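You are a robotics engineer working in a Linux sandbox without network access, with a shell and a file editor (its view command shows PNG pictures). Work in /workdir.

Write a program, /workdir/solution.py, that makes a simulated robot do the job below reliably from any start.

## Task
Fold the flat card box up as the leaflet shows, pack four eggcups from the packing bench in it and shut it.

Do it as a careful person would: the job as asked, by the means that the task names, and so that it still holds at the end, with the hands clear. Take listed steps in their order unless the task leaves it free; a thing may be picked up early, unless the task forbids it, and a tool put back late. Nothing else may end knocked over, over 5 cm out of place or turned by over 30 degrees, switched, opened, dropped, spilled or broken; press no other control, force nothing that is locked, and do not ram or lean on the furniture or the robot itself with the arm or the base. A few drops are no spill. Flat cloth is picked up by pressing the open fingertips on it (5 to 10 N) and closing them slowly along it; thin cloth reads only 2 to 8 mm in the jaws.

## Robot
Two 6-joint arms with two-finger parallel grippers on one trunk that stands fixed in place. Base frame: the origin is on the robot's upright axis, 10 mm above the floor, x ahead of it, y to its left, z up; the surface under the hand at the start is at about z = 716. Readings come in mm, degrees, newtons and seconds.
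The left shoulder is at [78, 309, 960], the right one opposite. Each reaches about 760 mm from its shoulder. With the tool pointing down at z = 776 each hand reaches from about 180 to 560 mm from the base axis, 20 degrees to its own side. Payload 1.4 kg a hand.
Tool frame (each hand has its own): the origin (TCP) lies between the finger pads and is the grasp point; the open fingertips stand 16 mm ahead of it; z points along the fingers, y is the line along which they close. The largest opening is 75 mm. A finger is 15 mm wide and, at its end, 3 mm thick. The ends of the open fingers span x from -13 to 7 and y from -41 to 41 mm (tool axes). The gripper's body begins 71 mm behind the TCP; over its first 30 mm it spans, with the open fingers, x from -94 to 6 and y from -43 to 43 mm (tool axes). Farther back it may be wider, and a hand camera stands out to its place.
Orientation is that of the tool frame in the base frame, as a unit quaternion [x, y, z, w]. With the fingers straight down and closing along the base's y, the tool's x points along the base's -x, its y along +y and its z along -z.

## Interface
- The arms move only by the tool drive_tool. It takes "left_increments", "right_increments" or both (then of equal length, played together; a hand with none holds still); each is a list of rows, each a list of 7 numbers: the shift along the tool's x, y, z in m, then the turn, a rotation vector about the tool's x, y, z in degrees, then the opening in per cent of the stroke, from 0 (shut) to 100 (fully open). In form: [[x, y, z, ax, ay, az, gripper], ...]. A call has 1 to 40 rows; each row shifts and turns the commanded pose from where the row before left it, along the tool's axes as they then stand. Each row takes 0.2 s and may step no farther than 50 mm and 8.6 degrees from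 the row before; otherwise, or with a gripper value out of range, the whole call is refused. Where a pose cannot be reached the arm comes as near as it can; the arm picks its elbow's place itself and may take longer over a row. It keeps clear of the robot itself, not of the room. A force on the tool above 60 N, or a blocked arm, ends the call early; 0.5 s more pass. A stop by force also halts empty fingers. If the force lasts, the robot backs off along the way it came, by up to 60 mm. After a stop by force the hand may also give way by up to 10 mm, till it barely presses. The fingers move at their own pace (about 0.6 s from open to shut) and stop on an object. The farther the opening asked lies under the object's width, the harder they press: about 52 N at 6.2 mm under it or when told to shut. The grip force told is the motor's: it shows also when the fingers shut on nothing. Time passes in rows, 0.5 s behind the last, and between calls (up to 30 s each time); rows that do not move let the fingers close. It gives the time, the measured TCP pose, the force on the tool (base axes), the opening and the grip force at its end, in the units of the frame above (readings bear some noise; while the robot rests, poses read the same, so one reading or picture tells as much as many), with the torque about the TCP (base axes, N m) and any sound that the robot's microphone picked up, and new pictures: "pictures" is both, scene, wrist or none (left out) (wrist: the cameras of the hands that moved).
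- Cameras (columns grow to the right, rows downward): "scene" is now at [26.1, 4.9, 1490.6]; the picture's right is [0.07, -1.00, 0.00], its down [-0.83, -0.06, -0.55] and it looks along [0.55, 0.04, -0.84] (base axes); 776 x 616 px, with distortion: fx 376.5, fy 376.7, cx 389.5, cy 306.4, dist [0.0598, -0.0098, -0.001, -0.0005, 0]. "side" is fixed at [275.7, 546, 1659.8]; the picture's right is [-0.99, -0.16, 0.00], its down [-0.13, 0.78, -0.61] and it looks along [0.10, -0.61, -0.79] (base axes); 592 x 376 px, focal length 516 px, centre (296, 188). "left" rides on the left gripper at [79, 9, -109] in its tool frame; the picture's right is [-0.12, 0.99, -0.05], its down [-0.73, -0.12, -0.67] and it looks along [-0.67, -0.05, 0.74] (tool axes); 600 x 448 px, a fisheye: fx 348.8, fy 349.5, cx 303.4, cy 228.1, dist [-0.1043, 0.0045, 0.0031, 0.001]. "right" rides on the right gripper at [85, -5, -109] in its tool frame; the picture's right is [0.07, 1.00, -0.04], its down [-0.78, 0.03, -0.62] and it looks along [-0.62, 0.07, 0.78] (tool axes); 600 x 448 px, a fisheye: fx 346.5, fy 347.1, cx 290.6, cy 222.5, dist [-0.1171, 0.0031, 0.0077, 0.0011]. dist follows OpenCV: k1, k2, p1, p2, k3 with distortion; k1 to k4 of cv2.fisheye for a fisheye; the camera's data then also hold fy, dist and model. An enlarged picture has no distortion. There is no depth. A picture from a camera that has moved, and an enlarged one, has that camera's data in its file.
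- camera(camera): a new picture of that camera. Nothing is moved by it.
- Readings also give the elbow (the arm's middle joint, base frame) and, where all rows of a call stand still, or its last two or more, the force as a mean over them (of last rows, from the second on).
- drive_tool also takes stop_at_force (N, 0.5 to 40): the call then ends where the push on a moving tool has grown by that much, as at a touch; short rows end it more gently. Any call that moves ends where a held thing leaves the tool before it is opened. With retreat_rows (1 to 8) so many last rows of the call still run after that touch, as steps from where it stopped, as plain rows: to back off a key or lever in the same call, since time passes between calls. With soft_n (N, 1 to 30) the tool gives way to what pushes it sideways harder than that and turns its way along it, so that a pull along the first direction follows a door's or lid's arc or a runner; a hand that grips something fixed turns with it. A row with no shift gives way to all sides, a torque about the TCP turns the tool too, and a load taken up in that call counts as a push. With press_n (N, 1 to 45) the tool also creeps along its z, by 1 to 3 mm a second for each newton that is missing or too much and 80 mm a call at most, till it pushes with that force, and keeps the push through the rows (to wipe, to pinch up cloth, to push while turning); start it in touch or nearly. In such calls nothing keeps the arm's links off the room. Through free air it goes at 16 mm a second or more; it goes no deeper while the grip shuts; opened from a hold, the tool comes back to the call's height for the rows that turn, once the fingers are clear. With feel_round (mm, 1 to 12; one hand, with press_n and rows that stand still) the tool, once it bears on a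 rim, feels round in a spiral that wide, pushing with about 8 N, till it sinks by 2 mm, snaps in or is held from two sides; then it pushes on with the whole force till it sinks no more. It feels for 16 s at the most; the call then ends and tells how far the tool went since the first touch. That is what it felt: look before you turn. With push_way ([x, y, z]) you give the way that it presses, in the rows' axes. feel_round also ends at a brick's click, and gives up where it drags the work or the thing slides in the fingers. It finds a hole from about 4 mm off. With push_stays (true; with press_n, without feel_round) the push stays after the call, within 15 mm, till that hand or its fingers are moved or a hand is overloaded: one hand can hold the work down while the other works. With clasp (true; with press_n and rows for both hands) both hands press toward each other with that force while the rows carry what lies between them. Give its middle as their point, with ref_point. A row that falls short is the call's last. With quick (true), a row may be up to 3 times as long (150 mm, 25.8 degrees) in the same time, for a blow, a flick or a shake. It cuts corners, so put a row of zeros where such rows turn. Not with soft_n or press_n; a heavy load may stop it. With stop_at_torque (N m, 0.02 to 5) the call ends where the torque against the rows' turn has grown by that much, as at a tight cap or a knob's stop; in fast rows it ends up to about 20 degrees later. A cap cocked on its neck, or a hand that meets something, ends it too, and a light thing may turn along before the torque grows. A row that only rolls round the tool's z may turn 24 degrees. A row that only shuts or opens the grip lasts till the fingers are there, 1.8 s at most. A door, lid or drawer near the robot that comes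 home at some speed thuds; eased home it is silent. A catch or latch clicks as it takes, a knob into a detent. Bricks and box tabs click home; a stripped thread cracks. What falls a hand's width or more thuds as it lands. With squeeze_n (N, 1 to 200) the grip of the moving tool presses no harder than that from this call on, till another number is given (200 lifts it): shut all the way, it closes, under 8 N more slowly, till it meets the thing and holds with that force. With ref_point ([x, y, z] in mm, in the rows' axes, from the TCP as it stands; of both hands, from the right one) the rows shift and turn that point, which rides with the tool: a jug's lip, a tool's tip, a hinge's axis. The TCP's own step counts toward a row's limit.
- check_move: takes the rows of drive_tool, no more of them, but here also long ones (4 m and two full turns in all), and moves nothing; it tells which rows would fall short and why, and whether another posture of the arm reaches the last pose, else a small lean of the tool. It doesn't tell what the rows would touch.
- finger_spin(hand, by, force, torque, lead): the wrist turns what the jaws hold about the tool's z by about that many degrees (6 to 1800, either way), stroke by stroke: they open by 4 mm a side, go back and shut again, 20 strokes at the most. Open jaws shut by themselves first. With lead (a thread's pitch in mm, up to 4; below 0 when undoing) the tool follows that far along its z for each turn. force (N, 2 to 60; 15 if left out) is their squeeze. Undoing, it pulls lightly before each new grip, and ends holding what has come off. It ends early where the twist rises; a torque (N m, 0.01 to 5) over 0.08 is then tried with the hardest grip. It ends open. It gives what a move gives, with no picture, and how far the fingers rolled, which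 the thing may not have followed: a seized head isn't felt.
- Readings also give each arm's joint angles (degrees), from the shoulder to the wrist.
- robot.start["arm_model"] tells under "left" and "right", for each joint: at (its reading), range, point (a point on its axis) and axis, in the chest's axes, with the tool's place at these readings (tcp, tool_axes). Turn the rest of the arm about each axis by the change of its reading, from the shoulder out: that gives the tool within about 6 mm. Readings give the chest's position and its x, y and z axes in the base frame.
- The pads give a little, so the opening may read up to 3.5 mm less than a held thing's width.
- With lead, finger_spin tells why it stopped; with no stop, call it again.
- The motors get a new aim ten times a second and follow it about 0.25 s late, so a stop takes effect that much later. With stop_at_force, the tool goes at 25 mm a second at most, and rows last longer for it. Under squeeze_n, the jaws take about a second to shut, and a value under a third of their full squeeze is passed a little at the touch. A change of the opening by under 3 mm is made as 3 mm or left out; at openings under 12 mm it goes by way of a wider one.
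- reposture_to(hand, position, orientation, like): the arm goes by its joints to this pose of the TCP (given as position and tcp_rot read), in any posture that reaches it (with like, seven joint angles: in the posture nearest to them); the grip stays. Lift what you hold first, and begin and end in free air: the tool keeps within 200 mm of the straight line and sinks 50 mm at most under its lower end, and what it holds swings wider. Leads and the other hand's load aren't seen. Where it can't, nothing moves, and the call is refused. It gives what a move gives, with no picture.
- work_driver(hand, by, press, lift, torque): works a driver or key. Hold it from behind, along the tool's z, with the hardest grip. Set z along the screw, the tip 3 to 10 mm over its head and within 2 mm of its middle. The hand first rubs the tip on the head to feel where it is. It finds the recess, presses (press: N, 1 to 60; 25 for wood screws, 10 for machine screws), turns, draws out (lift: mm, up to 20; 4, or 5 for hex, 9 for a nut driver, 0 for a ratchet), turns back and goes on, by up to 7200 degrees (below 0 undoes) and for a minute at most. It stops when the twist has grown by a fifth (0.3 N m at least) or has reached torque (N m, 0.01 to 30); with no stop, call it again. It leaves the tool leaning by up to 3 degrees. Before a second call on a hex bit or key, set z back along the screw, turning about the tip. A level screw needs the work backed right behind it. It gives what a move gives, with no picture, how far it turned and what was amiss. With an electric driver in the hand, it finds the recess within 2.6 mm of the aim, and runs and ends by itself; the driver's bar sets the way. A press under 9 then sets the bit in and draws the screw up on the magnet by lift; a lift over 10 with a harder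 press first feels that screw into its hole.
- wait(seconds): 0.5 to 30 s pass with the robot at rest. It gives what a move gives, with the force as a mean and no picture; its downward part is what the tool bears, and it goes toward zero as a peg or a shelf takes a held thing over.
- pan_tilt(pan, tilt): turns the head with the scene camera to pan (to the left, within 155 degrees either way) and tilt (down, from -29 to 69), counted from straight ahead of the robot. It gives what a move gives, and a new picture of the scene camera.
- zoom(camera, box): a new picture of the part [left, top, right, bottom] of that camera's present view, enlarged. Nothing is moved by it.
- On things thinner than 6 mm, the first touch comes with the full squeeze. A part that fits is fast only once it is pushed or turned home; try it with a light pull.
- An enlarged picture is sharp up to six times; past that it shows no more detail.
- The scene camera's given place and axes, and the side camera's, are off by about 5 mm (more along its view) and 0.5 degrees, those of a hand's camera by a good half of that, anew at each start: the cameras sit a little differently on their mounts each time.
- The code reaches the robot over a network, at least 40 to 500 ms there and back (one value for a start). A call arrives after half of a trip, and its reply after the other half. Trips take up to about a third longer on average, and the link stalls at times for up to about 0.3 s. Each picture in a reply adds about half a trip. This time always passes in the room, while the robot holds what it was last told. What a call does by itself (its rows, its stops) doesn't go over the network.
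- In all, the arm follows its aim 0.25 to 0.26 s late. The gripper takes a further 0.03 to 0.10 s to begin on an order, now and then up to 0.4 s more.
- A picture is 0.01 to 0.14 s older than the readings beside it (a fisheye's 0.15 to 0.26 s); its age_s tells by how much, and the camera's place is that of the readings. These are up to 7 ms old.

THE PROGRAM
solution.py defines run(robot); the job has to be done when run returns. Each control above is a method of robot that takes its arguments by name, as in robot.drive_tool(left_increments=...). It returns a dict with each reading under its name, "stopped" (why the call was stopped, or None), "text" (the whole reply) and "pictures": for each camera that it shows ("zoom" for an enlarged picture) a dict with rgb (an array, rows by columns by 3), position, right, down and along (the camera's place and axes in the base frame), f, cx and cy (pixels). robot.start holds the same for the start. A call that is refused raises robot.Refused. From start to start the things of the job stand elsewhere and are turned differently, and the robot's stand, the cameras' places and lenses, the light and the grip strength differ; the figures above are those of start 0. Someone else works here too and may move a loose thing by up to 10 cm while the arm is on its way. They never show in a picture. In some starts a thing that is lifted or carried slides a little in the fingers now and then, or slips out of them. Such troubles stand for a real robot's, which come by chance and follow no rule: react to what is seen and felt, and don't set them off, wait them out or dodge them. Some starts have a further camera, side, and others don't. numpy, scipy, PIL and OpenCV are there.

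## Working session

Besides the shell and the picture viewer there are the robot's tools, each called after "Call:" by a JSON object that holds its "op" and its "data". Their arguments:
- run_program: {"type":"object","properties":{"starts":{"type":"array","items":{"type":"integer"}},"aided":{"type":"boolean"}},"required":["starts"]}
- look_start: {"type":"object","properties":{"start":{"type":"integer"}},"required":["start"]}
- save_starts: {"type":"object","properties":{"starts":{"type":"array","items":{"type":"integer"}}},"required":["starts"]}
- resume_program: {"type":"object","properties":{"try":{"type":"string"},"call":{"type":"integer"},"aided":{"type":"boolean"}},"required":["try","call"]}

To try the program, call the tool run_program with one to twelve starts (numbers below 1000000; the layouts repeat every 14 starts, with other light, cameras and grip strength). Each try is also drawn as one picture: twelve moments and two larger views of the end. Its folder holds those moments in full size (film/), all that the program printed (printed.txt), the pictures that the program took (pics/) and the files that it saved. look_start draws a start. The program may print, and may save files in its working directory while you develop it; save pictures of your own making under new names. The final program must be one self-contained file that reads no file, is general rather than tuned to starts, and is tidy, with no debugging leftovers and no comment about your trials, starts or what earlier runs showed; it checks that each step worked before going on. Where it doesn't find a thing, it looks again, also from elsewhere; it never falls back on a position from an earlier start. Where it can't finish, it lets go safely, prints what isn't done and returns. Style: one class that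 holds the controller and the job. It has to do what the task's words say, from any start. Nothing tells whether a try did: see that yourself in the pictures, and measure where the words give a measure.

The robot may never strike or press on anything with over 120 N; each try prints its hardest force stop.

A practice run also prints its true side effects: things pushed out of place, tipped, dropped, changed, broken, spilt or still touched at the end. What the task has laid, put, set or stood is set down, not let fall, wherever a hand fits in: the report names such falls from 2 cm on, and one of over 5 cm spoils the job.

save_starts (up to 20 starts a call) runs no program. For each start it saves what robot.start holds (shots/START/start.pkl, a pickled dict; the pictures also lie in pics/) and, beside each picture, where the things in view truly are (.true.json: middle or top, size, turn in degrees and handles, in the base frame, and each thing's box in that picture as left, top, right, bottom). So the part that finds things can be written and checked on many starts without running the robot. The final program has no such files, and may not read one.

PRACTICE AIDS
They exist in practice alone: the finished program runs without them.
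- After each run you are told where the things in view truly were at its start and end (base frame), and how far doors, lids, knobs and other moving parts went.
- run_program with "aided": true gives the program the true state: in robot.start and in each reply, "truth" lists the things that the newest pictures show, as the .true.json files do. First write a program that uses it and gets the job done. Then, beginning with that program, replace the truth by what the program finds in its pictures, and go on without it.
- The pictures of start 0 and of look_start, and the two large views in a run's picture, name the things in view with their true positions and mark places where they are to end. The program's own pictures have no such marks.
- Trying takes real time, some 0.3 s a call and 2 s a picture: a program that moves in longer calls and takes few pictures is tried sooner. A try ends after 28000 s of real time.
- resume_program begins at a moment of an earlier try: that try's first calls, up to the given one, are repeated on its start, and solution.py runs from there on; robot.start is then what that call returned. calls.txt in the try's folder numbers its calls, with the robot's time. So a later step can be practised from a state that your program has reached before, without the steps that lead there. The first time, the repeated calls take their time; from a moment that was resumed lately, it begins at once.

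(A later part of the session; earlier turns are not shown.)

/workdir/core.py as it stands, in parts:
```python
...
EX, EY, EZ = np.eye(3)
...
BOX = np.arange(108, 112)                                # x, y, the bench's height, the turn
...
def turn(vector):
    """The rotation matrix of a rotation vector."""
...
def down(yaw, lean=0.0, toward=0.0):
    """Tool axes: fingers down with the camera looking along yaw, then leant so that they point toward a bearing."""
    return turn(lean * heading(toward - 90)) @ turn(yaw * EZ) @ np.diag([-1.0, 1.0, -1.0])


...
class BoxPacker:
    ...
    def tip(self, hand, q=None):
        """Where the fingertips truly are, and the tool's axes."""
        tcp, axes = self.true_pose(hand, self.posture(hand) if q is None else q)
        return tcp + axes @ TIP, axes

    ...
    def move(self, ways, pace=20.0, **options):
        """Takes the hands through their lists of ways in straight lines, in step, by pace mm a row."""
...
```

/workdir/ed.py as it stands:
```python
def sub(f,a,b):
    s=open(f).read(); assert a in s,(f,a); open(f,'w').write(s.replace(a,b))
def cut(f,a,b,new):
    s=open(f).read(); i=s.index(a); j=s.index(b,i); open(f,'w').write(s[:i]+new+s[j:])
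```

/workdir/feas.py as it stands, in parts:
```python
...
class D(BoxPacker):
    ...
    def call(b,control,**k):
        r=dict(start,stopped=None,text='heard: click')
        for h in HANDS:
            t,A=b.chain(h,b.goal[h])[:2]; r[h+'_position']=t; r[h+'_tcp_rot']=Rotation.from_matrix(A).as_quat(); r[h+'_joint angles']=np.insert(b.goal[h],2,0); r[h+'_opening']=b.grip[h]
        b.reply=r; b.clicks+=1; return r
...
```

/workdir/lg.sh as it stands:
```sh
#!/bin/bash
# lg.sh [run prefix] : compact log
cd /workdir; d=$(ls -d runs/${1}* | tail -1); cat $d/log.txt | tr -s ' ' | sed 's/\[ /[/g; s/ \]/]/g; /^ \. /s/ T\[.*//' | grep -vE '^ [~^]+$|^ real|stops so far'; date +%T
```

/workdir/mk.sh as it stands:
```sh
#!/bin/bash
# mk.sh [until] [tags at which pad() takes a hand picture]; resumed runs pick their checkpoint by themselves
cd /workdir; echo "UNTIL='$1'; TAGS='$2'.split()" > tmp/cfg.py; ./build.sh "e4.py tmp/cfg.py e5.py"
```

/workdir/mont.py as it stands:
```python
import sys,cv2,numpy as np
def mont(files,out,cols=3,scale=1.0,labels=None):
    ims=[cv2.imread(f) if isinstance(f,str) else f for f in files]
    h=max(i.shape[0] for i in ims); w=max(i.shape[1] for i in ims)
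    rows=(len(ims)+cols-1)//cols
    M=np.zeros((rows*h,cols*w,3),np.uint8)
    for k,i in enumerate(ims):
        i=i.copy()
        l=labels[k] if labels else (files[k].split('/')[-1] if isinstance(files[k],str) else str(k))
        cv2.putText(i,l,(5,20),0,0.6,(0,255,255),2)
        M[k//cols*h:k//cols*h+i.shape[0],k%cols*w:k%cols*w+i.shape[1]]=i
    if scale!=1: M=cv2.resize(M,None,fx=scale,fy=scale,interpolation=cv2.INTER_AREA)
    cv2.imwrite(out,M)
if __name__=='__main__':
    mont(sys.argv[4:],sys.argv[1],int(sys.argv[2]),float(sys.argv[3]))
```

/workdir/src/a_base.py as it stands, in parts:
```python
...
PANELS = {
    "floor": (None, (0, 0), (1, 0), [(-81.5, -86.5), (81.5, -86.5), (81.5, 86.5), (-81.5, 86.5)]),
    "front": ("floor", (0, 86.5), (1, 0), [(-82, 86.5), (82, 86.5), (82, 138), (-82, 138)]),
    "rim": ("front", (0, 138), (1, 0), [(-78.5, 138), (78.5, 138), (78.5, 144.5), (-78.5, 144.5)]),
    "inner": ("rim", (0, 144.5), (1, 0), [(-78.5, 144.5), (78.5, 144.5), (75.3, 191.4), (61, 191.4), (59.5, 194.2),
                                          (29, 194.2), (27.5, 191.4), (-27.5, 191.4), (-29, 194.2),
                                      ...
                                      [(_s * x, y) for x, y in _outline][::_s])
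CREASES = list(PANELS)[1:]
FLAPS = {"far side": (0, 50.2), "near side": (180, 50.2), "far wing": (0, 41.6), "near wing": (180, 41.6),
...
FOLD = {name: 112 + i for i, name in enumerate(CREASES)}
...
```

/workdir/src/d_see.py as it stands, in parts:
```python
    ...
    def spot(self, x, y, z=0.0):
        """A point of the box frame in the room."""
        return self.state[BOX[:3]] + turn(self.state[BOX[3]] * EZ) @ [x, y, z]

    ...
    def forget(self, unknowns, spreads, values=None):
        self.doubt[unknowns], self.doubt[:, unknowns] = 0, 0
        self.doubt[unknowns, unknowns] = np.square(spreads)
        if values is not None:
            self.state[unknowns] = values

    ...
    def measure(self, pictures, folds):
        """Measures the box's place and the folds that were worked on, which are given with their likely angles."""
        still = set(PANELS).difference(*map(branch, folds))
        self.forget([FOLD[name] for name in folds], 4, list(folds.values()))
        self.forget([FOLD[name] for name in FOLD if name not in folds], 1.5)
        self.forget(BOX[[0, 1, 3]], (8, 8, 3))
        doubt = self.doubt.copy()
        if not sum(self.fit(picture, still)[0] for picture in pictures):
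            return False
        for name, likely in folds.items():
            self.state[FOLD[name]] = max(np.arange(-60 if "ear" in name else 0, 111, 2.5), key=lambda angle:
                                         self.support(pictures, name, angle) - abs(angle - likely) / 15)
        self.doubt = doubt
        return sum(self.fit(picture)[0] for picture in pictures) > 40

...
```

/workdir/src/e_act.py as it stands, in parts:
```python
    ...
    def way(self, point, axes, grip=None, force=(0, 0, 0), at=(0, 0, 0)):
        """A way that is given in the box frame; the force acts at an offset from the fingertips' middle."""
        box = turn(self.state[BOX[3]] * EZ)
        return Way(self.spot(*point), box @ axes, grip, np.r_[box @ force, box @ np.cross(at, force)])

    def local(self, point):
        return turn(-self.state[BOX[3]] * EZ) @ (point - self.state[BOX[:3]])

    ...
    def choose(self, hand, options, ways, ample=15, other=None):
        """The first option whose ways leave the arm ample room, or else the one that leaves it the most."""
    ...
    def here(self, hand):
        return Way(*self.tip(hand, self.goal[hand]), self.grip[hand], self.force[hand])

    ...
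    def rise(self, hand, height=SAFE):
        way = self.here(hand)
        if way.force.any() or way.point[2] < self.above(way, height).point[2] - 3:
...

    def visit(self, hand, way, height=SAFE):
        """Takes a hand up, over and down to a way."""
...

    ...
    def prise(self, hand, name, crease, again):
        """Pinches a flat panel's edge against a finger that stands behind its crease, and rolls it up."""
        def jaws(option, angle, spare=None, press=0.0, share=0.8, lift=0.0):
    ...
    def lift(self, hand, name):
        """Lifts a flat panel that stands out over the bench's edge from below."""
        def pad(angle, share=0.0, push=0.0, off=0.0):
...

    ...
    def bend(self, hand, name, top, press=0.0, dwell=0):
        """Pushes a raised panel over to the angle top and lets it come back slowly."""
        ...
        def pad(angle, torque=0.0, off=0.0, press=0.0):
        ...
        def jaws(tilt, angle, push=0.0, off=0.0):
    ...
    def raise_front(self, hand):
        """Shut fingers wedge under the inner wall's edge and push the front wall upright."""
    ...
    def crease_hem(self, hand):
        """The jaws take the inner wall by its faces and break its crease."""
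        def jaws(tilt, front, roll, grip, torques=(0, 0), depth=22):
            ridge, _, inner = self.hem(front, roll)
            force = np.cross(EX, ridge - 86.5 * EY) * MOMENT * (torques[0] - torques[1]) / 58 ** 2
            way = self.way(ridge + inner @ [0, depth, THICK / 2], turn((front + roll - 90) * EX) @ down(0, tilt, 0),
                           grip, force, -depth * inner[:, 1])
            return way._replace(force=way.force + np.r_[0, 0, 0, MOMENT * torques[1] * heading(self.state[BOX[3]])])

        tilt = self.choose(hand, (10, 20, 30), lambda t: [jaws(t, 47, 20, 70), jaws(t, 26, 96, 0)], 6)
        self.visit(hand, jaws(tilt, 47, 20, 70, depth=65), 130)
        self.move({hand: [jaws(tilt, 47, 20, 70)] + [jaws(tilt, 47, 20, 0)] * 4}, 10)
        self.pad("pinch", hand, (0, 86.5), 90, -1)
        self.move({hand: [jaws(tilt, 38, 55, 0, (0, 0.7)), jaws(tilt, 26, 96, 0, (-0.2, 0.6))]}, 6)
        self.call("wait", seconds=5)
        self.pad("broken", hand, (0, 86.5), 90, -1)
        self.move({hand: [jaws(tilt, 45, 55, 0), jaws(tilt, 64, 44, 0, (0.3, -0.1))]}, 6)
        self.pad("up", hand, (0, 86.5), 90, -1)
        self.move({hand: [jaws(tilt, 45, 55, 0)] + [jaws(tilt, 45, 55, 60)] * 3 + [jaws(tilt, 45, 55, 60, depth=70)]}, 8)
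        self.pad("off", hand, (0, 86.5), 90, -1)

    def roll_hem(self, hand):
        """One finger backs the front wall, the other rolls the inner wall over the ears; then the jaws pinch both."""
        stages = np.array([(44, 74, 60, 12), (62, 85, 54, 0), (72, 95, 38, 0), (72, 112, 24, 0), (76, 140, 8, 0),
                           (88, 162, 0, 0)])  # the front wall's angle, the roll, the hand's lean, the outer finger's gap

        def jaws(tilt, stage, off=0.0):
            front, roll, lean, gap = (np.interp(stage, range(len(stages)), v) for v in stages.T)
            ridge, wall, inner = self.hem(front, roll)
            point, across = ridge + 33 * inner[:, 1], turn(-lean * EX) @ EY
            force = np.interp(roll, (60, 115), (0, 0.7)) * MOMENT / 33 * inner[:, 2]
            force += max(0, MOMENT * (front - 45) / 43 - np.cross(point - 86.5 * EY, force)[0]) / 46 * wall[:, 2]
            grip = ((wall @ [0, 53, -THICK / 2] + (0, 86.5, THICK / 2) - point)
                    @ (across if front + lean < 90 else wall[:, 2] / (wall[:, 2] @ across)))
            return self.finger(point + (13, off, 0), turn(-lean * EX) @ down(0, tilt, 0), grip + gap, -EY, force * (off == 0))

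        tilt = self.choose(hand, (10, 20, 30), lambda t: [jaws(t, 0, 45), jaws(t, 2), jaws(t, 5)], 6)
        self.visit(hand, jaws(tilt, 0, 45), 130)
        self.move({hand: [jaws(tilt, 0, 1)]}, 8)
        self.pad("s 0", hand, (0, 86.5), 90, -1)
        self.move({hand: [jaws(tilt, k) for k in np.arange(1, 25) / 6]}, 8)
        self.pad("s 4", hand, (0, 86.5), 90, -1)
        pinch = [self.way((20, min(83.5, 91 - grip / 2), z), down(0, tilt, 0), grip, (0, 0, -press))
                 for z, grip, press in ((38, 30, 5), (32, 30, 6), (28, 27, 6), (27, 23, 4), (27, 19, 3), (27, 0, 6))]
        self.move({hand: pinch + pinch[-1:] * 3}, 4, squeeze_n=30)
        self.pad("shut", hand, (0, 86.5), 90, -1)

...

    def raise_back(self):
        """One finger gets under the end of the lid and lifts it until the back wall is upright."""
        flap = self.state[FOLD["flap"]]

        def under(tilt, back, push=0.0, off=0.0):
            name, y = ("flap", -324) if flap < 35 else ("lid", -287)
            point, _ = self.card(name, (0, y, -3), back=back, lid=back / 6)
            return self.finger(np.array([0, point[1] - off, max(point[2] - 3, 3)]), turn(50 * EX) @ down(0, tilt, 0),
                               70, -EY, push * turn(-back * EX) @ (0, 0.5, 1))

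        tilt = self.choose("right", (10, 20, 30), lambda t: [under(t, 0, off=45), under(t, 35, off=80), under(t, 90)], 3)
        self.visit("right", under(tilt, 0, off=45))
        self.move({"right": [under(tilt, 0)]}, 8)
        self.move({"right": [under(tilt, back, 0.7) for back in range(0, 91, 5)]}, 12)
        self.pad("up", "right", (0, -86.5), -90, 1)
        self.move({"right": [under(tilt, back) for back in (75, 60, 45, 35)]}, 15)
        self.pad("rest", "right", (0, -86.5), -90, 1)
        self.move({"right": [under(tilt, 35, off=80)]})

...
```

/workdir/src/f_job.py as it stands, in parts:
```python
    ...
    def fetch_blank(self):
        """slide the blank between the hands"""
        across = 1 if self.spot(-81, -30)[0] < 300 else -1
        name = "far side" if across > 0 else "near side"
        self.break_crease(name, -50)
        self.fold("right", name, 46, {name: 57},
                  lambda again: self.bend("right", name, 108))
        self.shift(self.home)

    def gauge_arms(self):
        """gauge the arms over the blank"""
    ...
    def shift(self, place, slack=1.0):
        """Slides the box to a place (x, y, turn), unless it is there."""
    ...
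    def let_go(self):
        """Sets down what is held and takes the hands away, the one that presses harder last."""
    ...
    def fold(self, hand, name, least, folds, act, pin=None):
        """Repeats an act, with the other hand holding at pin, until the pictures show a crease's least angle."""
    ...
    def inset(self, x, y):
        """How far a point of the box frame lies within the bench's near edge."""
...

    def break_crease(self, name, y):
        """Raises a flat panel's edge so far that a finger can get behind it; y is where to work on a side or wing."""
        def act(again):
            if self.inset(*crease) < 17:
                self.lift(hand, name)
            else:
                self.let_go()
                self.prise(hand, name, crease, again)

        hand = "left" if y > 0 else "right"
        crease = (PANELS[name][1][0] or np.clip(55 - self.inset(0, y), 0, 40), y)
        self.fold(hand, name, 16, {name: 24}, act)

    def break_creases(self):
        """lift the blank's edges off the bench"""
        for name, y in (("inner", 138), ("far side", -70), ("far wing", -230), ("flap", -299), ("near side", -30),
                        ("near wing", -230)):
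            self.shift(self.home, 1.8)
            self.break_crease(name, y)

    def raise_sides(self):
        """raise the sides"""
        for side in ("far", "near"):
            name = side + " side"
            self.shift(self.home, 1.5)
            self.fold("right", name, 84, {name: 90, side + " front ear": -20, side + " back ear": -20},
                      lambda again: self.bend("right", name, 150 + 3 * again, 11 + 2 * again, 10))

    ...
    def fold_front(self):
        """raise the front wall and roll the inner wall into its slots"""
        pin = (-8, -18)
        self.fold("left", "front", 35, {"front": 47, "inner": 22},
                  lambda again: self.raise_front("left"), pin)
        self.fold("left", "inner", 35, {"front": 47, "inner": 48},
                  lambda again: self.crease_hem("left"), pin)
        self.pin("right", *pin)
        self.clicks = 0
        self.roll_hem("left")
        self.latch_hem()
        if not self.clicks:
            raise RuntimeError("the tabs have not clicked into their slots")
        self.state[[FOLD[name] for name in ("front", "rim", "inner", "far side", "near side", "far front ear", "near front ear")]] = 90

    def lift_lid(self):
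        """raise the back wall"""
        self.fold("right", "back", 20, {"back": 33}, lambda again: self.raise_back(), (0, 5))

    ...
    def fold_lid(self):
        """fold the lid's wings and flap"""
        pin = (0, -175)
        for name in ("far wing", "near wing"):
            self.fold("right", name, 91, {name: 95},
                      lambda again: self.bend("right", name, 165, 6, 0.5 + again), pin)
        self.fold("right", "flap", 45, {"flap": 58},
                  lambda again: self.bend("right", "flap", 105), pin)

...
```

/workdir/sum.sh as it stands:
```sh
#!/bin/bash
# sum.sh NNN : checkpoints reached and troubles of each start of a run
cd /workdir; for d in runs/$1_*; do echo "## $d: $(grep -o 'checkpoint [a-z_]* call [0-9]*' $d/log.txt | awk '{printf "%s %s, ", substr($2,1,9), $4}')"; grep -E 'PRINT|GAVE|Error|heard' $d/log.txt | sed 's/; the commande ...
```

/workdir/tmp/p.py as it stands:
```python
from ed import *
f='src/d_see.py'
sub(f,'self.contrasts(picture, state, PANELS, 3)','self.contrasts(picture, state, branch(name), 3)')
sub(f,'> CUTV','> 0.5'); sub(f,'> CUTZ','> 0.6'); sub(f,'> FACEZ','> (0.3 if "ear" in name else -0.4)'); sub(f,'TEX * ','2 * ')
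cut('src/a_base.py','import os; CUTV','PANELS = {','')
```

```bash
cd /workdir; ./py mont.py tmp/a.jpg 3 0.6 runs/070_start10/p{498,500,502,506,510,514}_left.jpg
```

```text
(no output)
```

View /workdir/tmp/a.jpg

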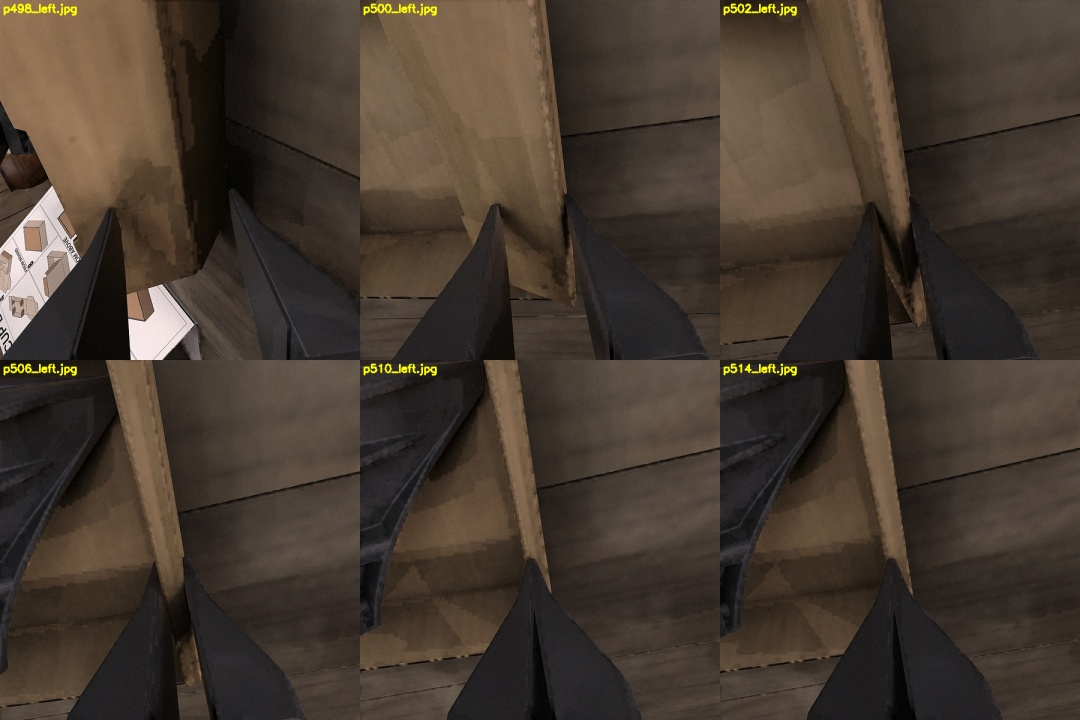

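```bash
cd /workdir && cat > tmp/ed1.py <<'EOF'
from ed import *
f='src/e_act.py'
cut(f,'        pinch = [self.way((20, min','    def raise_back','''        self.move({hand: [pinch(*step) for step in ((38, 30, 5), (32, 30, 6), (28, 27, 6), (27, 23, 4), (27, 19, 3))]
                   + [pinch(27, 0, 6)] * 9}, 4, squeeze_n=30)
        self.pad("shut", hand, (0, 86.5), 90, -1)
        for press in (10, 15, 20):
            if self.reply[hand + "_opening"] > 11:
                self.move({hand: [pinch(27, self.reply[hand + "_opening"] + 10, k * press) for k in (0.5, 0.7, 0.9, 1, 1)]
                           + [pinch(27, 0, 6)] * 9}, 4, squeeze_n=35)
                self.pad("shut", hand, (0, 86.5), 90, -1)

    def latch_hem(self):
        """The right hand stops the inner wall's foot and pushes it; the left one presses it down by its rim."""
        def stop(y, z, push=0.0, press=0.0):
            return self.way((-35, wall + y, z), down(-15, 55, 75), 0, (0, push, -press))

        def rim(z, grip=0.0, push=0.0, press=0.0):
            return self.way((x, wall - 1.5, z), axes, grip, (0, -0.6 * push, -press))

        self.rise("right", 15)
        wall = self.local(self.tip("left")[0])[1]
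        self.move({"right": [stop(-30, 15), stop(-8, 10), stop(-7, 9, 2)]}, 12)
        self.move({"right": [stop(-7, 6, 4, press) for press in (2, 5, 9.5, 9.5)]}, 6)
        self.pad("stop", "right", (0, 86.5), 90, 1)
        self.pad("left", "left", (0, 86.5), 90, -1)
        x, wall, _ = self.local(self.tip("left")[0])
        axes = turn(-self.state[BOX[3]] * EZ) @ self.here("left").axes
        self.move({"left": [rim(z, 26) for z in (27, 27, 27, 27, 70)]}, squeeze_n=200)
        self.move({"left": [rim(70), rim(66), rim(58), rim(57, press=10), rim(55, press=16)]}, 4)
        self.pad("10", "left", (0, 86.5), 90, -1)
        for push in (5, 8, 11, 14):
            steps = [(push * k, press) for k, press in ((0.7, 16), (1, 16), (1, 16), (1, 22), (1, 28), (1, 34), (0.6, 36))]
            self.move({"left": [rim(55, 0, *step) for step in steps], "right": [stop(-7, 9, push) for push, _ in steps]})
            self.pad("push %d" % push, "right", (0, 86.5), 90, 1)
            self.pad("40", "left", (0, 86.5), 90, -1)
            if self.clicks:
                break
        self.move({"left": [rim(55, press=25)], "right": [stop(-8, 9), stop(-25, 15)]})
        self.rise("left")
        self.pad("off", "left", (0, 86.5), 90, -1)

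''')
sub(f,'''        tilt = self.choose(hand, (10, 20, 30), lambda t: [jaws(t, 0, 45)''','''        def pinch(z, grip, press):
            return self.way((20, min(83.5, 91 - grip / 2), z), down(0, tilt, 0), grip, (0, 0, -press))

        tilt = self.choose(hand, (10, 20, 30), lambda t: [jaws(t, 0, 45)''')
EOF
./py tmp/ed1.py; ./mk.sh fold_front "off s shut left 10 40"; ./py feas.py 398,-5,0 | cut -c1-100
```

```text
398.0 -5.0 0.0 prise:AIM27 prise:AIM27 prise:-1t prise:AIM16 prise:AIM16 hold:AIM9 view:AIM26 view:A
```

Call:
{"op": "resume_program", "data": {"try": "067_start7", "call": 349, "aided": true}}

```text
start 7: the program ran to its end; ended at 960 s after 47 calls; force stops 0; side effects: the hand isn't clear of cup box; picture: runs/071_start7/film.png
truly, at the start (base frame, mm): flat card box middle [410.0, -264.0, 732.0], turned -178.0 degrees; eggcup middle [476.0, -15.0, 748.0], turned 152.0 degrees; flat card box inside top [410.0, -265.0, 733.0], turned -178.0 degrees; eggcup middle [283.0, -34.0, 748.0], turned 6.0 degrees; eggcup middle [377.0, 135.0, 748.0], turned 31.0 degrees; eggcup middle [589.0, 118.0, 748.0], turned -136.0 degrees; flat card box right front ear middle [299.0, -156.0, 732.0], turned to -0.0 degrees (shut 90.0, open 0.0); flat card box right side middle [303.0, -268.0, 732.0], turned to -0.0 degrees (shut 90.0, open 0.0); flat card box front wall middle [405.0, -151.0, 732.0], turned to -0.0 degrees (shut 90.0, open 0.0); flat card box wall top middle [404.0, -122.0, 732.0], turned to -0.0 degrees (shut 90.0, open 0.0); flat card box inner wall middle [403.0, -94.0, 732.0], turned to -0.0 degrees (shut 90.0, open 0.0); flat card box right back ear middle [308.0, -380.0, 732.0], turned to 0.0 degrees (shut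 90.0, open 0.0); flat card box back wall middle [415.0, -376.0, 732.0], turned to -0.0 degrees (shut 90.0, open 0.0); flat card box left front ear middle [512.0, -147.0, 732.0], turned to -0.0 degrees (shut 90.0, open 0.0); flat card box left side middle [517.0, -259.0, 732.0], turned to -0.0 degrees (shut 90.0, open 0.0); flat card box left back ear middle [522.0, -371.0, 732.0], turned to 0.0 degrees (shut 90.0, open 0.0)
truly, at the end (base frame, mm): flat card box middle [401.0, -8.0, 732.0], turned 178.0 degrees; eggcup middle [598.0, 297.0, 748.0], turned -178.0 degrees; flat card box inside top [401.0, -10.0, 733.0], turned 178.0 degrees; eggcup middle [600.0, 219.0, 748.0], turned 45.0 degrees; eggcup middle [667.0, 268.0, 748.0], turned 65.0 degrees; eggcup middle [589.0, 118.0, 748.0], turned -136.0 degrees; flat card box wall top middle [405.0, 76.0, 783.0], turned to 84.0 degrees (shut 90.0, open 0.0); flat card box right front ear middle [352.0, 78.0, 758.0], turned to 89.6 degrees (shut 90.0, open 0.0); flat card box inner wall middle [405.0, 72.0, 758.0], turned to 95.1 degrees (shut 90.0, open 0.0); flat card box front wall middle [405.0, 79.0, 757.0], turned to 89.5 degrees (shut 90.0, open 0.0); flat card box right side middle [319.0, -4.0, 757.0], turned to 89.1 degrees (shut 90.0, open 0.0); flat card box left front ear middle [457.0, 73.0, 758.0], turned to 89.6 degrees (shut 90.0, open 0.0); flat card box left side middle [483.0, -11.0, 757.0], turned to 89.1 degrees (shut 90.0, open 0.0); flat card box right back ear middle [344.0, -91.0, 758.0], turned to 84.9 degrees (shut 90.0, open 0.0); flat card box left back ear middle [451.0, -96.0, 758.0], turned to 84.1 degrees (shut 90.0, open 0.0); flat card box back wall middle [396.0, -120.0, 732.0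], turned to -0.0 degrees (shut 90.0, open 0.0)
truly, parts that move: flat card box right front ear turns from 90 (shut) to 0 (open) degrees: -0 at the start, -28 to 147.4 on the way, 89.6 at the end; flat card box right side turns from 90 (shut) to 0 (open) degrees: -0 at the start, -0 to 146.8 on the way, 89.1 at the end; flat card box front wall turns from 90 (shut) to 0 (open) degrees: -0 at the start, -0.1 to 90.6 on the way, 89.5 at the end; flat card box wall top turns from 90 (shut) to 0 (open) degrees: -0 at the start, -0.2 to 85.4 on the way, 84 at the end; flat card box inner wall turns from 90 (shut) to 0 (open) degrees: -0 at the start, -0 to 125 on the way, 95.1 at the end; flat card box right back ear turns from 90 (shut) to 0 (open) degrees: 0 at the start, -28 to 146.9 on the way, 84.9 at the end; flat card box back wall turns from 90 (shut) to 0 (open) degrees: -0 at the start, -0.7 to 0.5 on the way, -0 at the end; flat card box left front ear turns from 90 (shut) to 0 (open) degrees: -0 at the start, -22.2 to 145.2 on the way, 89.6 at the end
```

```bash
cd /workdir && cat runs/071*/log.txt | tr -s ' ' | grep -v '!!' | head -30 | cut -c1-200
```

```text
from 067_start7/ck_tuck_ears.pkl
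 . 353 up u -13.9 v 3 z 87.4 Fu -1.7 Fv -0.2 Fz -0.8 g 0.0 39 T[405 -13 732 -2 t0] front=79.2 rim=7.3 inner=42.5
 . 355 off u 73.2 v 1 z 56.8 Fu 0.0 Fv 0.0 Fz -0.1 g 0.0 39 T[405 -13 732 -2 t0] front=43.8 rim=1.4 inner=28.1
360 LOOK s162/202 l78/149 [402.8 -11.8 -2.5] err [-2. 1.4 -0.4] front=47(44) inner=23(28) 
 . 363 pinch u 47.1 v 6 z 59.3 Fu 0.5 Fv 0.9 Fz 2.0 g 2.2 55 T[405 -13 732 -2 t0] front=42.1 rim=-0.2 inner=25.3
 . 365 broken u 39.7 v 5 z 44.9 Fu 0.8 Fv -0.0 Fz -1.4 g 2.2 55 T[405 -13 732 -2 t0] front=24.6 rim=10.0 inner=86.5
 . 366 up u 20.7 v 6 z 71.7 Fu -1.3 Fv 0.8 Fz 1.5 g 2.2 55 T[405 -13 732 -2 t0] front=60.5 rim=1.6 inner=45.8
 . 368 off u -1.2 v 7 z 102.5 Fu 0.0 Fv 0.1 Fz 1.1 g 60.5 0 T[405 -13 732 -2 t0] front=43.9 rim=1.5 inner=49.0
372 LOOK s155/203 l131/172 [403.2 -11.9 -2.5] err [-1.6 1.3 -0.5] front=46(44) inner=48(49) 
 . 376 s 0 u 28.8 v -13 z 70.7 Fu -0.6 Fv 0.3 Fz -0.5 g 47.0 0 T[405 -13 732 -2 t0] front=52.4 rim=1.5 inner=49.2
 . 378 s 4 u -20.4 v -10 z 52.1 Fu -1.5 Fv -1.3 Fz -7.6 g 28.1 0 T[405 -13 732 -2 t0] front=90.6 rim=12.1 inner=103.9
 . 380 shut u -17.1 v -13 z 44.5 Fu -0.2 Fv -1.1 Fz -12.3 g 18.1 25 T[405 -13 732 -2 t0] front=90.0 rim=12.2 inner=123.8
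 . 382 shut u -12.4 v -15 z 27.0 Fu 0.5 Fv 0.3 Fz -4.8 g 13.2 29 T[405 -13 732 -2 t0] front=90.5 rim=43.2 inner=124.8
 . 384 shut u -9.0 v -9 z 3.0 Fu 1.8 Fv 1.1 Fz 3.7 g 10.5 26 T[405 -13 732 -2 t0] front=90.6 rim=54.4 inner=122.9
 . 387 stop u -4.3 v 39 z 6.2 Fu -0.6 Fv 0.3 Fz -6.6 g 0.0 36 T[402 -8 732 -3 t0] front=90.5 rim=59.3 inner=120.1
 . 388 left u -3.1 v -7 z 4.8 Fu 0.8 Fv 0.7 Fz 2.6 g 8.6 31 T[402 -8 732 -3 t0] front=90.5 rim=59.3 inner=120.1
 . 391 10 u -1.1 v -7 z 56.5 Fu 0.0 Fv -0.1 Fz -17.0 g 0.0 42 T[402 -9 732 -3 t0] front=90.3 rim=72.1 inner=106.9
 >> 392 heard: click, click
 . 392 push 5 u -5.3 v 38 z 4.8 Fu 0.3 Fv 0.5 Fz 1.7 g 0.0 36 T[402 -9 732 -3 t0] front=90.5 rim=83.7 inner=96.8
 . 393 40 u -0.6 v -3 z 50.7 Fu -1.3 Fv 0.5 Fz -34.9 g 0.0 42 T[402 -9 732 -3 t0] front=90.5 rim=83.8 inner=96.6
 . 396 off u 1.5 v -6 z 70.8 Fu 0.2 Fv 0.2 Fz 1.6 g 0.0 42 T[401 -8 732 -2 t0] front=89.5 rim=84.0 inner=95.1
== checkpoint fold_front call 396 t 960.1 T[401 -8 732 -2 t0] front=89.5 rim=84.0 inner=95.1 flap=27.3? FS=89.1 FFE=89.6 FBE=84.1 FW=27.0? NS=89.1 NFE=89.6 NBE=84.9 NW=29.4?
```

```bash
cd /workdir && ./lg.sh 067_start4 | awk '/checkpoint fold_front/{f=1} f' | head -14 | cut -c1-170; for s in 1 4 5 7 10 13; do echo "s$s: $(grep -A1 -E '^ +\. [0-9]+ a (3[0-9]|4[0-9]|50)' runs/067_start$s/log.txt | tr -s ' ' | awk '/ a /{for(i=1;i<NF;i++) if($i=="g") g=$(i+1); t=$4} /LOOK/{sub(/.*\] /,""); printf "a%s g%.0f %s| ", t,g,$0}' | sed -E 's/rim=[^ ]* //g; s/[FN][FB]E=[^ ]* //g' | cut -c1-430)"; done
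```

```text
== checkpoint fold_front call 559 t 1372.3 T[388 15 718 0 t0] front=89.5 rim=92.5 inner=86.7 flap=68.5? FS=89.7 FFE=89.6 FBE=83.4 FW=23.8? NS=89.7 NFE=89.6 NBE=85.7 NW=23
563 LOOK s157/245 [393.5 14.6 -0.1] err [5.5 -0.4 -0.1] flap=15(68) 
567 LOOK s139/209 [394. 14.8 -0.3] err [4.8 -0.4 -0.3] 
 . 572 up u -50.9 v -3 z 227.9 Fu 0.2 Fv -0.1 Fz 0.0 g 70.2 0
 . 573 rest u 183.0 v -0 z 152.9 Fu -1.0 Fv 1.1 Fz -0.8 g 70.2 0
574 LOOK s143/213 r50/91 [395.1 14.6 -0.3] err [5.9 -0.2 -0.3] back=1(0) 
 . 580 up u -51.8 v -3 z 227.7 Fu 0.4 Fv -0.1 Fz -0.1 g 70.2 0
 . 581 rest u 182.6 v -2 z 150.8 Fu -0.6 Fv 0.6 Fz -0.4 g 70.2 0
582 LOOK s154/212 r52/92 [395. 14.4 -0.3] err [5.2 -0.4 -0.3] back=2(0) 
 . 588 up u -48.9 v -5 z 228.3 Fu -0.8 Fv 0.3 Fz -0.6 g 70.2 0
 . 589 rest u 182.8 v -2 z 149.9 Fu -0.5 Fv 0.6 Fz -0.1 g 70.2 0
590 LOOK s150/211 r51/93 [394.7 14.4 -0.1] err [4.9 -0.4 -0.1] back=2(0) 
 . 596 up u -48.5 v -4 z 227.1 Fu -0.6 Fv -0.1 Fz -0.5 g 70.2 0
 . 597 rest u 185.4 v -2 z 149.0 Fu -2.3 Fv 0.7 Fz -1.7 g 70.2 0
s1: a38 g47 NS=17(19) | a50 g45 inner=18(22) | a50 g47 FS=14(21) | a50 g2 FS=-1(67) | 
s4: a50 g47 FS=16(20) | a50 g45 inner=20(21) | a50 g40 FW=16(19) | a50 g38 FW=21(24) | a50 g39 flap=11(20) | a50 g36 flap=15(30) | a50 g2 flap=15(68) | a50 g2 flap=15(69) | a50 g46 NS=21(22) | a50 g39 flap=15(69) NW=20(23) | 
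s5: a50 g47 NS=20(21) | a50 g50 inner=16(17) | a50 g3 inner=15(53) | a50 g3 inner=12(58) | a50 g2 inner=10(60) | a50 g3 inner=10(60) | a50 g3 inner=15(60) | a50 g3 inner=0(60) | a50 g3 inner=10(60) | a50 g3 inner=12(61) | a50 g3 inner=15(60) | a50 g3 inner=15(61) | a50 g3 inner=18(60) | a50 g47 inner=18(60) FS=18(23) | a50 g39 FW=12(22) | a50 g33 FW=26(35) | a50 g39 flap=16(22) FW=26(35) | a50 g3 flap=45(66) FW=26(35) | 
s7: a50 g54 NS=28(29) | a50 g60 inner=28(27) | a50 g55 FS=23(27) | a50 g46 FW=17(27) | a50 g49 flap=17(27) FW=18(27) | a50 g47 flap=18(27) FW=19(27) NW=26(29) | 
s10: a46 g50 NS=24(26) | a50 g53 inner=20(21) | a50 g47 FS=17(21) | a50 g39 FW=18(21) | a50 g40 flap=15(22) | a50 g35 flap=30(32) | a50 g40 NW=23(25) | 
s13: a46 g0 NS=1(0) | a42 g59 NS=25(26) | a50 g61 inner=15(23) | a50 g18 inner=45(53) | a50 g54 inner=46(53) FS=20(26) | a50 g39 FW=17(21) | a50 g48 flap=20(26) | 
```

```bash
cd /workdir && cat > tmp/ed1.py <<'EOF'
from ed import *
f='src/e_act.py'
cut(f,'        self.move({hand: [pinch(*step)','    def latch_hem','''        self.move({hand: [pinch(*step) for step in ((38, 30, 5), (32, 30, 7), (28, 27, 9), (27, 23, 8), (27, 19, 6))]}, 4)
        for press in (11, 15, 20, 25):
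            self.move({hand: [pinch(min(27, self.local(self.tip(hand)[0])[2]), 0, 5)] * 9}, squeeze_n=35)
            self.pad("shut", hand, (0, 86.5), 90, -1)
            if self.reply[hand + "_opening"] < 11.5:
                return
            self.move({hand: [pinch(27, self.reply[hand + "_opening"] + 10, k * press) for k in (0.5, 0.7, 0.9, 1, 1)]}, 4)
        raise RuntimeError("the inner wall does not go down")

''')
sub(f,'''        x, wall, _ = self.local(self.tip("left")[0])''','''        x, wall, low = self.local(self.tip("left")[0])''')
sub(f,'[rim(z, 26) for z in (27, 27, 27, 27, 70)]','[rim(low, 26)] * 4 + [rim(70, 26)]')
sub(f,'"""The jaws take the inner wall by its faces and break its crease."""','"""The jaws take the inner wall by its faces, raise the front wall by it if need be, and break its crease."""')
cut(f,'        tilt = self.choose(hand, (10, 20, 30), lambda t: [jaws(t, 47, 20, 70)','        self.move({hand: [jaws(tilt, 38, 55','''        front, roll = self.state[FOLD["front"]], self.state[FOLD["rim"]] + self.state[FOLD["inner"]]
        grip = 70 if front > 20 else 40
        tilt = self.choose(hand, (10, 20, 30), lambda t: [jaws(t, front, roll, grip), jaws(t, 26, 96, 0)], 6)
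        self.visit(hand, jaws(tilt, front, roll, grip, depth=65), 130)
        self.move({hand: [jaws(tilt, front, roll, grip)] + [jaws(tilt, front, roll, 0)] * 4}, 10)
        self.pad("pinch", hand, (0, 86.5), 90, -1)
        if front < 35:
            self.move({hand: [jaws(tilt, front + 10, roll, 0, (0.8, 0)), jaws(tilt, 84, 40, 0, (0.8, -0.4))]}, 6)
            self.call("wait", seconds=6)
            self.pad("up", hand, (0, 86.5), 90, -1)
            self.move({hand: [jaws(tilt, 50, 50, 0)]}, 6)
''')
f='src/f_job.py'
cut(f,'        across = 1 if self.spot(-81','        self.shift(self.home)\n\n    def gauge_arms','''        name = "far side" if self.spot(81, -50)[0] < 505 else "near side"
        for least in (RAISED, 46):
            self.break_crease(name, least)
''')
cut(f,'    def break_crease(self','    def raise_sides','''    def break_crease(self, name, least=RAISED):
        """Raises a flat panel's edge so far that a finger can get behind it."""
        def act(again):
            if self.inset(*crease) > 17:
                self.let_go()
                self.prise(hand, name, crease, again)
            elif self.state[FOLD[name]] < RAISED:
                self.lift(hand, name)
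            else:
                self.bend(hand, name, 108)

        x, y = PANELS[name][1]
        y = {"inner": 138, "far side": -70, "near side": -40, "far wing": -230, "near wing": -230}.get(name, y)
        hand, crease = "left" if y > 0 else "right", (x or np.clip(55 - self.inset(0, y), 0, 40), y)
        self.fold(hand, name, least, {name: least + 13}, act)

    def break_creases(self):
        """lift the blank's edges off the bench"""
        for name in ("inner", "far side", "far wing", "flap", "near side", "near wing"):
            self.shift(self.home, 1.8)
            self.break_crease(name)

''')
sub(f,'''            self.shift(self.home, 1.5)
''','''            self.shift(self.home, 1.5)
            self.break_crease(name)
''')
cut(f,'        pin = (-8, -18)\n','    def lift_lid','''        def act(again):
            if self.state[FOLD["rim"]] + self.state[FOLD["inner"]] < 43:
                self.raise_front("left")
            else:
                self.crease_hem("left")

        pin, hem = (-8, -18), [FOLD[name] for name in ("front", "rim", "inner")]
        self.fold("left", "front", 35, {"front": 47, "inner": self.state[FOLD["inner"]]}, act, pin)
        self.fold("left", "inner", 38, {"front": 47, "inner": 48}, lambda again: self.crease_hem("left"), pin)
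        self.pin("right", *pin)
        self.clicks = 0
        self.forget(hem, 6, (52, 30, 70))                                # how it stands if it springs open again
        self.roll_hem("left")
        self.latch_hem()
        if not self.clicks:
            raise RuntimeError("the tabs have not clicked into their slots")
        self.forget(hem + [FOLD[side + part] for side in ("far", "near") for part in (" side", " front ear")], 1, 90)

''')
sub(f,'''        for name in ("far wing", "near wing"):
''','''        for name in ("far wing", "near wing", "flap"):
            self.break_crease(name)
        for name in ("far wing", "near wing"):
''')
sub('src/a_base.py','CREASES = list','RAISED = 11                                              # the angle from which on a finger gets behind a panel\nCREASES = list')
sub('src/d_see.py','for picture in pictures) > 40','for picture in pictures) > 25')
EOF
./py tmp/ed1.py; ./mk.sh "" "up shut"; ./py feas.py 398,-5,0 | sed 's/[a-z_]*:AIM[-0-9]* //g'
```

```text
398.0 -5.0 0.0 prise:-1t hold:AIM14
```

Call:
{"op": "resume_program", "data": {"try": "067_start13", "call": 401, "aided": true}}

```text
start 13: the program ran to its end; ended at 1821 s after 282 calls; force stops 1, the hardest at 60 N; side effects: none; picture: runs/072_start13/film.png
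truly, at the start (base frame, mm): flat card box middle [487.0, -184.0, 732.0], turned -170.0 degrees; eggcup middle [511.0, 118.0, 747.0], turned 149.0 degrees; flat card box inside top [487.0, -185.0, 733.0], turned -170.0 degrees; eggcup middle [407.0, 168.0, 747.0], turned 98.0 degrees; eggcup middle [422.0, 57.0, 747.0], turned 38.0 degrees; eggcup middle [669.0, 100.0, 747.0], turned -159.0 degrees; flat card box right front ear middle [362.0, -92.0, 732.0], turned to -0.0 degrees (shut 90.0, open 0.0); flat card box right side middle [381.0, -203.0, 732.0], turned to 0.0 degrees (shut 90.0, open 0.0); flat card box front wall middle [467.0, -73.0, 732.0], turned to -0.0 degrees (shut 90.0, open 0.0); flat card box wall top middle [462.0, -45.0, 732.0], turned to -0.0 degrees (shut 90.0, open 0.0); flat card box inner wall middle [457.0, -17.0, 732.0], turned to -0.0 degrees (shut 90.0, open 0.0); flat card box right back ear middle [401.0, -313.0, 732.0], turned to 0.0 degrees (shut 90.0, open 0.0); flat card box left front ear middle [572.0, -54.0, 732.0], turned to -0.0 degrees (shut 90.0, open 0.0); flat card box back wall middle [507.0, -294.0, 732.0], turned to -0.0 degrees (shut 90.0, open 0.0); flat card box left side middle [592.0, -165.0, 732.0], turned to -0.0 degrees (shut 90.0, open 0.0); flat card box right lid wing middle [431.0, -420.0, 732.0], turned to 0.0 degrees (shut 90.0, open 0.0)
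truly, at the end (base frame, mm): flat card box middle [435.0, -7.0, 732.0], turned -180.0 degrees; eggcup middle [401.0, -42.0, 750.0], turned 166.0 degrees; flat card box inside top [435.0, -8.0, 733.0], turned -180.0 degrees; eggcup middle [475.0, -42.0, 750.0], turned 68.0 degrees; eggcup middle [398.0, 24.0, 750.0], turned 8.0 degrees; eggcup middle [472.0, 25.0, 750.0], turned 141.0 degrees; paperweight middle [418.0, 745.0, 776.0], turned -36.0 degrees; folded green t-shirt middle [389.0, 785.0, 760.0]; folded green t-shirt middle [391.0, 776.0, 740.0]
truly, parts that move: flat card box right front ear turns from 90 (shut) to 0 (open) degrees: -0 at the start, -27.9 to 147.9 on the way, 89.6 at the end; flat card box right side turns from 90 (shut) to 0 (open) degrees: 0 at the start, 0 to 146.8 on the way, 89.3 at the end; flat card box front wall turns from 90 (shut) to 0 (open) degrees: -0 at the start, -0.1 to 90.6 on the way, 89.6 at the end; flat card box wall top turns from 90 (shut) to 0 (open) degrees: -0 at the start, -0.2 to 79.5 on the way, 78.2 at the end; flat card box inner wall turns from 90 (shut) to 0 (open) degrees: -0 at the start, -0.5 to 126.2 on the way, 100.8 at the end; flat card box right back ear turns from 90 (shut) to 0 (open) degrees: 0 at the start, -27.9 to 147.1 on the way, 89.4 at the end; flat card box left front ear turns from 90 (shut) to 0 (open) degrees: -0 at the start, -72 to 144.9 on the way, 89.6 at the end; flat card box back wall turns from 90 (shut) to 0 (open) degrees: -0 at the start, -0.9 to 90.5 on the way, 88 at the end
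```

```bash
cd /workdir && ./sum.sh 072 8; ./lg.sh 072 | grep -v '!!' | grep -vE 'LOOK s[0-9/]* \[[^=]*$' | head -64 | cut -c1-130
```

```text
## runs/072_start13: fold_fron 437, fold_back 505, fold_lid 588, lift_lid 604, pack 654, shut 683, 
 1 >> 435 heard: click, click
 1 trying to shut the lid: stopped in row 9 (right hand): the force on the tool passed its limit at 60 N (the readings are from after the stop) @ ['shut', 'shut_lid', 'both
from 067_start13/ck_tuck_ears.pkl
 . 405 pinch u 67.2 v 6 z 20.3 Fu -0.7 Fv -0.8 Fz -1.5 g 2.2 58
 >> 406 the left forearm leant on something, up to 5 N
 >> 407 the left forearm leant on something, up to 6 N
 . 408 up u -2.1 v 7 z 77.9 Fu -4.2 Fv 0.3 Fz 1.9 g 2.2 58
 . 411 broken u 40.9 v 6 z 43.0 Fu 0.4 Fv 0.6 Fz 0.2 g 2.2 58
 . 413 up u 23.2 v 7 z 71.8 Fu -1.7 Fv 0.2 Fz 0.4 g 2.2 58
 . 414 off u 1.7 v 6 z 102.8 Fu -0.3 Fv 1.3 Fz 3.1 g 60.0 0
418 LOOK s141/214 l76/150 [396.7 -14.7 -3.] err [-4.9 1.9 0.1] front=45(40) inner=45(54) 
 . 421 s 0 u 28.6 v -14 z 72.2 Fu -1.0 Fv -0.5 Fz -0.5 g 47.0 0
 . 422 s 4 u -23.6 v -10 z 49.7 Fu -0.5 Fv -1.0 Fz -5.7 g 29.2 0
 . 425 shut u -11.7 v -12 z 34.2 Fu 0.1 Fv -0.6 Fz -7.5 g 13.0 33
 . 428 shut u -6.9 v -10 z 13.5 Fu 0.2 Fv -0.2 Fz -4.5 g 8.3 37
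 . 431 stop u -6.1 v 37 z 6.3 Fu 1.0 Fv 0.2 Fz -7.8 g 0.0 41
 . 431 left u -5.7 v -10 z 13.6 Fu 0.1 Fv -0.0 Fz -4.2 g 8.4 38
 . 433 10 u -2.7 v -9 z 56.5 Fu 0.0 Fv -0.1 Fz -16.7 g 0.0 40
 . 434 push 5 u -7.0 v 37 z 6.1 Fu 0.9 Fv 0.3 Fz 1.0 g 0.0 41
 . 434 40 u -3.5 v -5 z 50.3 Fu -1.2 Fv 0.7 Fz -34.7 g 0.0 40
 >> 435 heard: click, click
 . 435 push 8 u -6.9 v 37 z 5.8 Fu 2.4 Fv 0.3 Fz 1.6 g 0.0 41
 . 435 40 u -3.8 v -5 z 50.0 Fu -2.3 Fv 0.7 Fz -34.5 g 0.0 41
 . 437 off u -1.9 v -8 z 72.2 Fu 0.2 Fv -0.0 Fz 1.0 g 0.0 40
== checkpoint fold_front call 437 t 1157.8 T[401 -15 732 -4 t0] front=89.6 rim=78.3 inner=100.7 flap=26.0? FS=88.8 FFE=89.6 FBE=85
440 drag [435. -15. 0.]
463 carry [600. 143.] [664. 342.] True
474 carry [599. 298.] [664. 264.] True
485 carry [598. 221.] [640. 186.] True
490 LOOK s173/187 [431.5 -10.8 0.2] err [-4.7 2. 0.2] rim=89(78) inner=89(101) 
 . 495 up u -56.3 v -3 z 228.6 Fu 0.2 Fv 0.1 Fz 0.1 g 70.0 0
 . 496 rest u 179.3 v -1 z 152.6 Fu 0.1 Fv 0.2 Fz 0.9 g 70.0 0
498 LOOK s147/194 [431.4 -11.2 0.1] err [-4.9 1.4 -0.2] rim=89(78) inner=89(101) back=37() 
 . 500 flat u 190.4 v -3 z 60.5 Fu -0.1 Fv -0.0 Fz 1.4 g 75.0 0
505 LOOK s173/186 r71/97 [431.7 -10.7 0.2] err [-4.7 1.9 -0.2] rim=89(78) inner=89(101) back=4(2) 
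== checkpoint fold_back call 505 t 1323.8 T[436 -13 732 0 t0] front=89.5 rim=78.3 inner=100.7 back=2.2 flap=26.8? FS=88.8 FFE=89.6
513 LOOK s105/152 [433. -11.3 -0.] err [-3.4 1.1 -0.4] inner=89(101) 
521 LOOK s103/139 [433.4 -10.7 -0.3] err [-3.2 1.2 -0.2] inner=89(101) 
 . 524 torque 145 u -6.6 v -14 z 31.3 Fu -4.8 Fv -0.2 Fz -0.7 g 50.3 2
 . 526 bent u -28.4 v -15 z 6.7 Fu -2.6 Fv -0.3 Fz -9.6 g 50.2 1
 . 527 off u 10.2 v -14 z 26.7 Fu -0.1 Fv -0.4 Fz 1.0 g 50.0 0
533 LOOK s100/141 r57/81 [433.2 -10.5 -0.4] err [-3.4 1.3 -0.2] inner=89(101) FW=97(96) 
541 LOOK s99/154 [433.6 -10. -0.7] err [-3. 1.6 -0.3] inner=89(101) 
549 LOOK s106/156 [433.4 -11.2 -0.4] err [-3.3 0.5 0.] inner=89(101) 
 . 552 torque 145 u -4.1 v 17 z 32.3 Fu -5.1 Fv -0.8 Fz -3.3 g 50.4 2
 . 554 bent u -32.4 v 18 z 7.1 Fu -1.7 Fv -0.2 Fz -10.9 g 50.2 1
 . 555 off u 12.4 v 16 z 25.1 Fu 0.1 Fv -0.0 Fz 0.2 g 50.0 0
561 LOOK s97/146 r66/74 [432.9 -10.8 -0.4] err [-3.7 0.9 0.] inner=89(101) NW=97(96) 
569 LOOK s96/143 [434.2 -9.5 -0.9] err [-2.4 2.4 -0.8] inner=90(101) 
577 LOOK s87/132 [433.4 -10.3 -0.6] err [-3.3 1.1 -0.2] inner=90(101) 
 . 580 torque 145 u -14.9 v -16 z 26.5 Fu -3.4 Fv -0.9 Fz 0.8 g 50.3 2
 . 581 bent u -14.9 v -16 z 26.6 Fu -3.4 Fv -0.8 Fz 0.6 g 50.3 1
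 . 582 off u 27.8 v -15 z 13.4 Fu 0.0 Fv -0.8 Fz 1.7 g 50.0 0
588 LOOK s83/161 r59/100 [433.2 -9.8 -0.6] err [-3.5 1.5 -0.2] inner=90(101) flap=63(62) 
== checkpoint fold_lid call 588 t 1573.1 T[437 -11 740 0 t5] front=89.6? rim=78.2? inner=100.8 back=4.9 flap=61.8 FS=88.8 FFE=89.6
596 LOOK s148/200 [432.8 -9.1 -0.4] err [-3.6 1.5 -0.1] front=100(90) rim=90(78) inner=90(101) 
 . 601 up u -34.3 v -2 z 194.0 Fu -0.5 Fv 0.3 Fz 0.2 g 70.0 0
 . 602 rest u 157.5 v -2 z 119.9 Fu 0.5 Fv -0.2 Fz 0.8 g 70.0 0
604 LOOK s141/215 [432.3 -8.7 -0.4] err [-4. 2. -0.] front=100(90) rim=90(78) inner=90(101) back=35() 
== checkpoint lift_lid call 604 t 1618.0 T[436 -11 732 0 t0] front=89.5 rim=78.2 inner=100.8 back=89.6? lid=4.7? flap=61.8 FS=88.8
619 carry [642. 189.] [468.1 -45.9] True
630 carry [664. 101.] [468.6 22.1] True
641 carry [667. 266.] [396.1 -45.4] True
652 carry [671. 343.] [396.6 22.6] True
== checkpoint pack call 654 t 1739.5 T[436 -10 732 0 t0] front=89.6? rim=78.2? inner=100.8? back=33.0? lid=4.7? flap=61.8 FS=88.8?
 >> 660 stopped in row 9 (right hand): the force on the tool passed its limit at 60 N (the readings are from after the stop); the 
```

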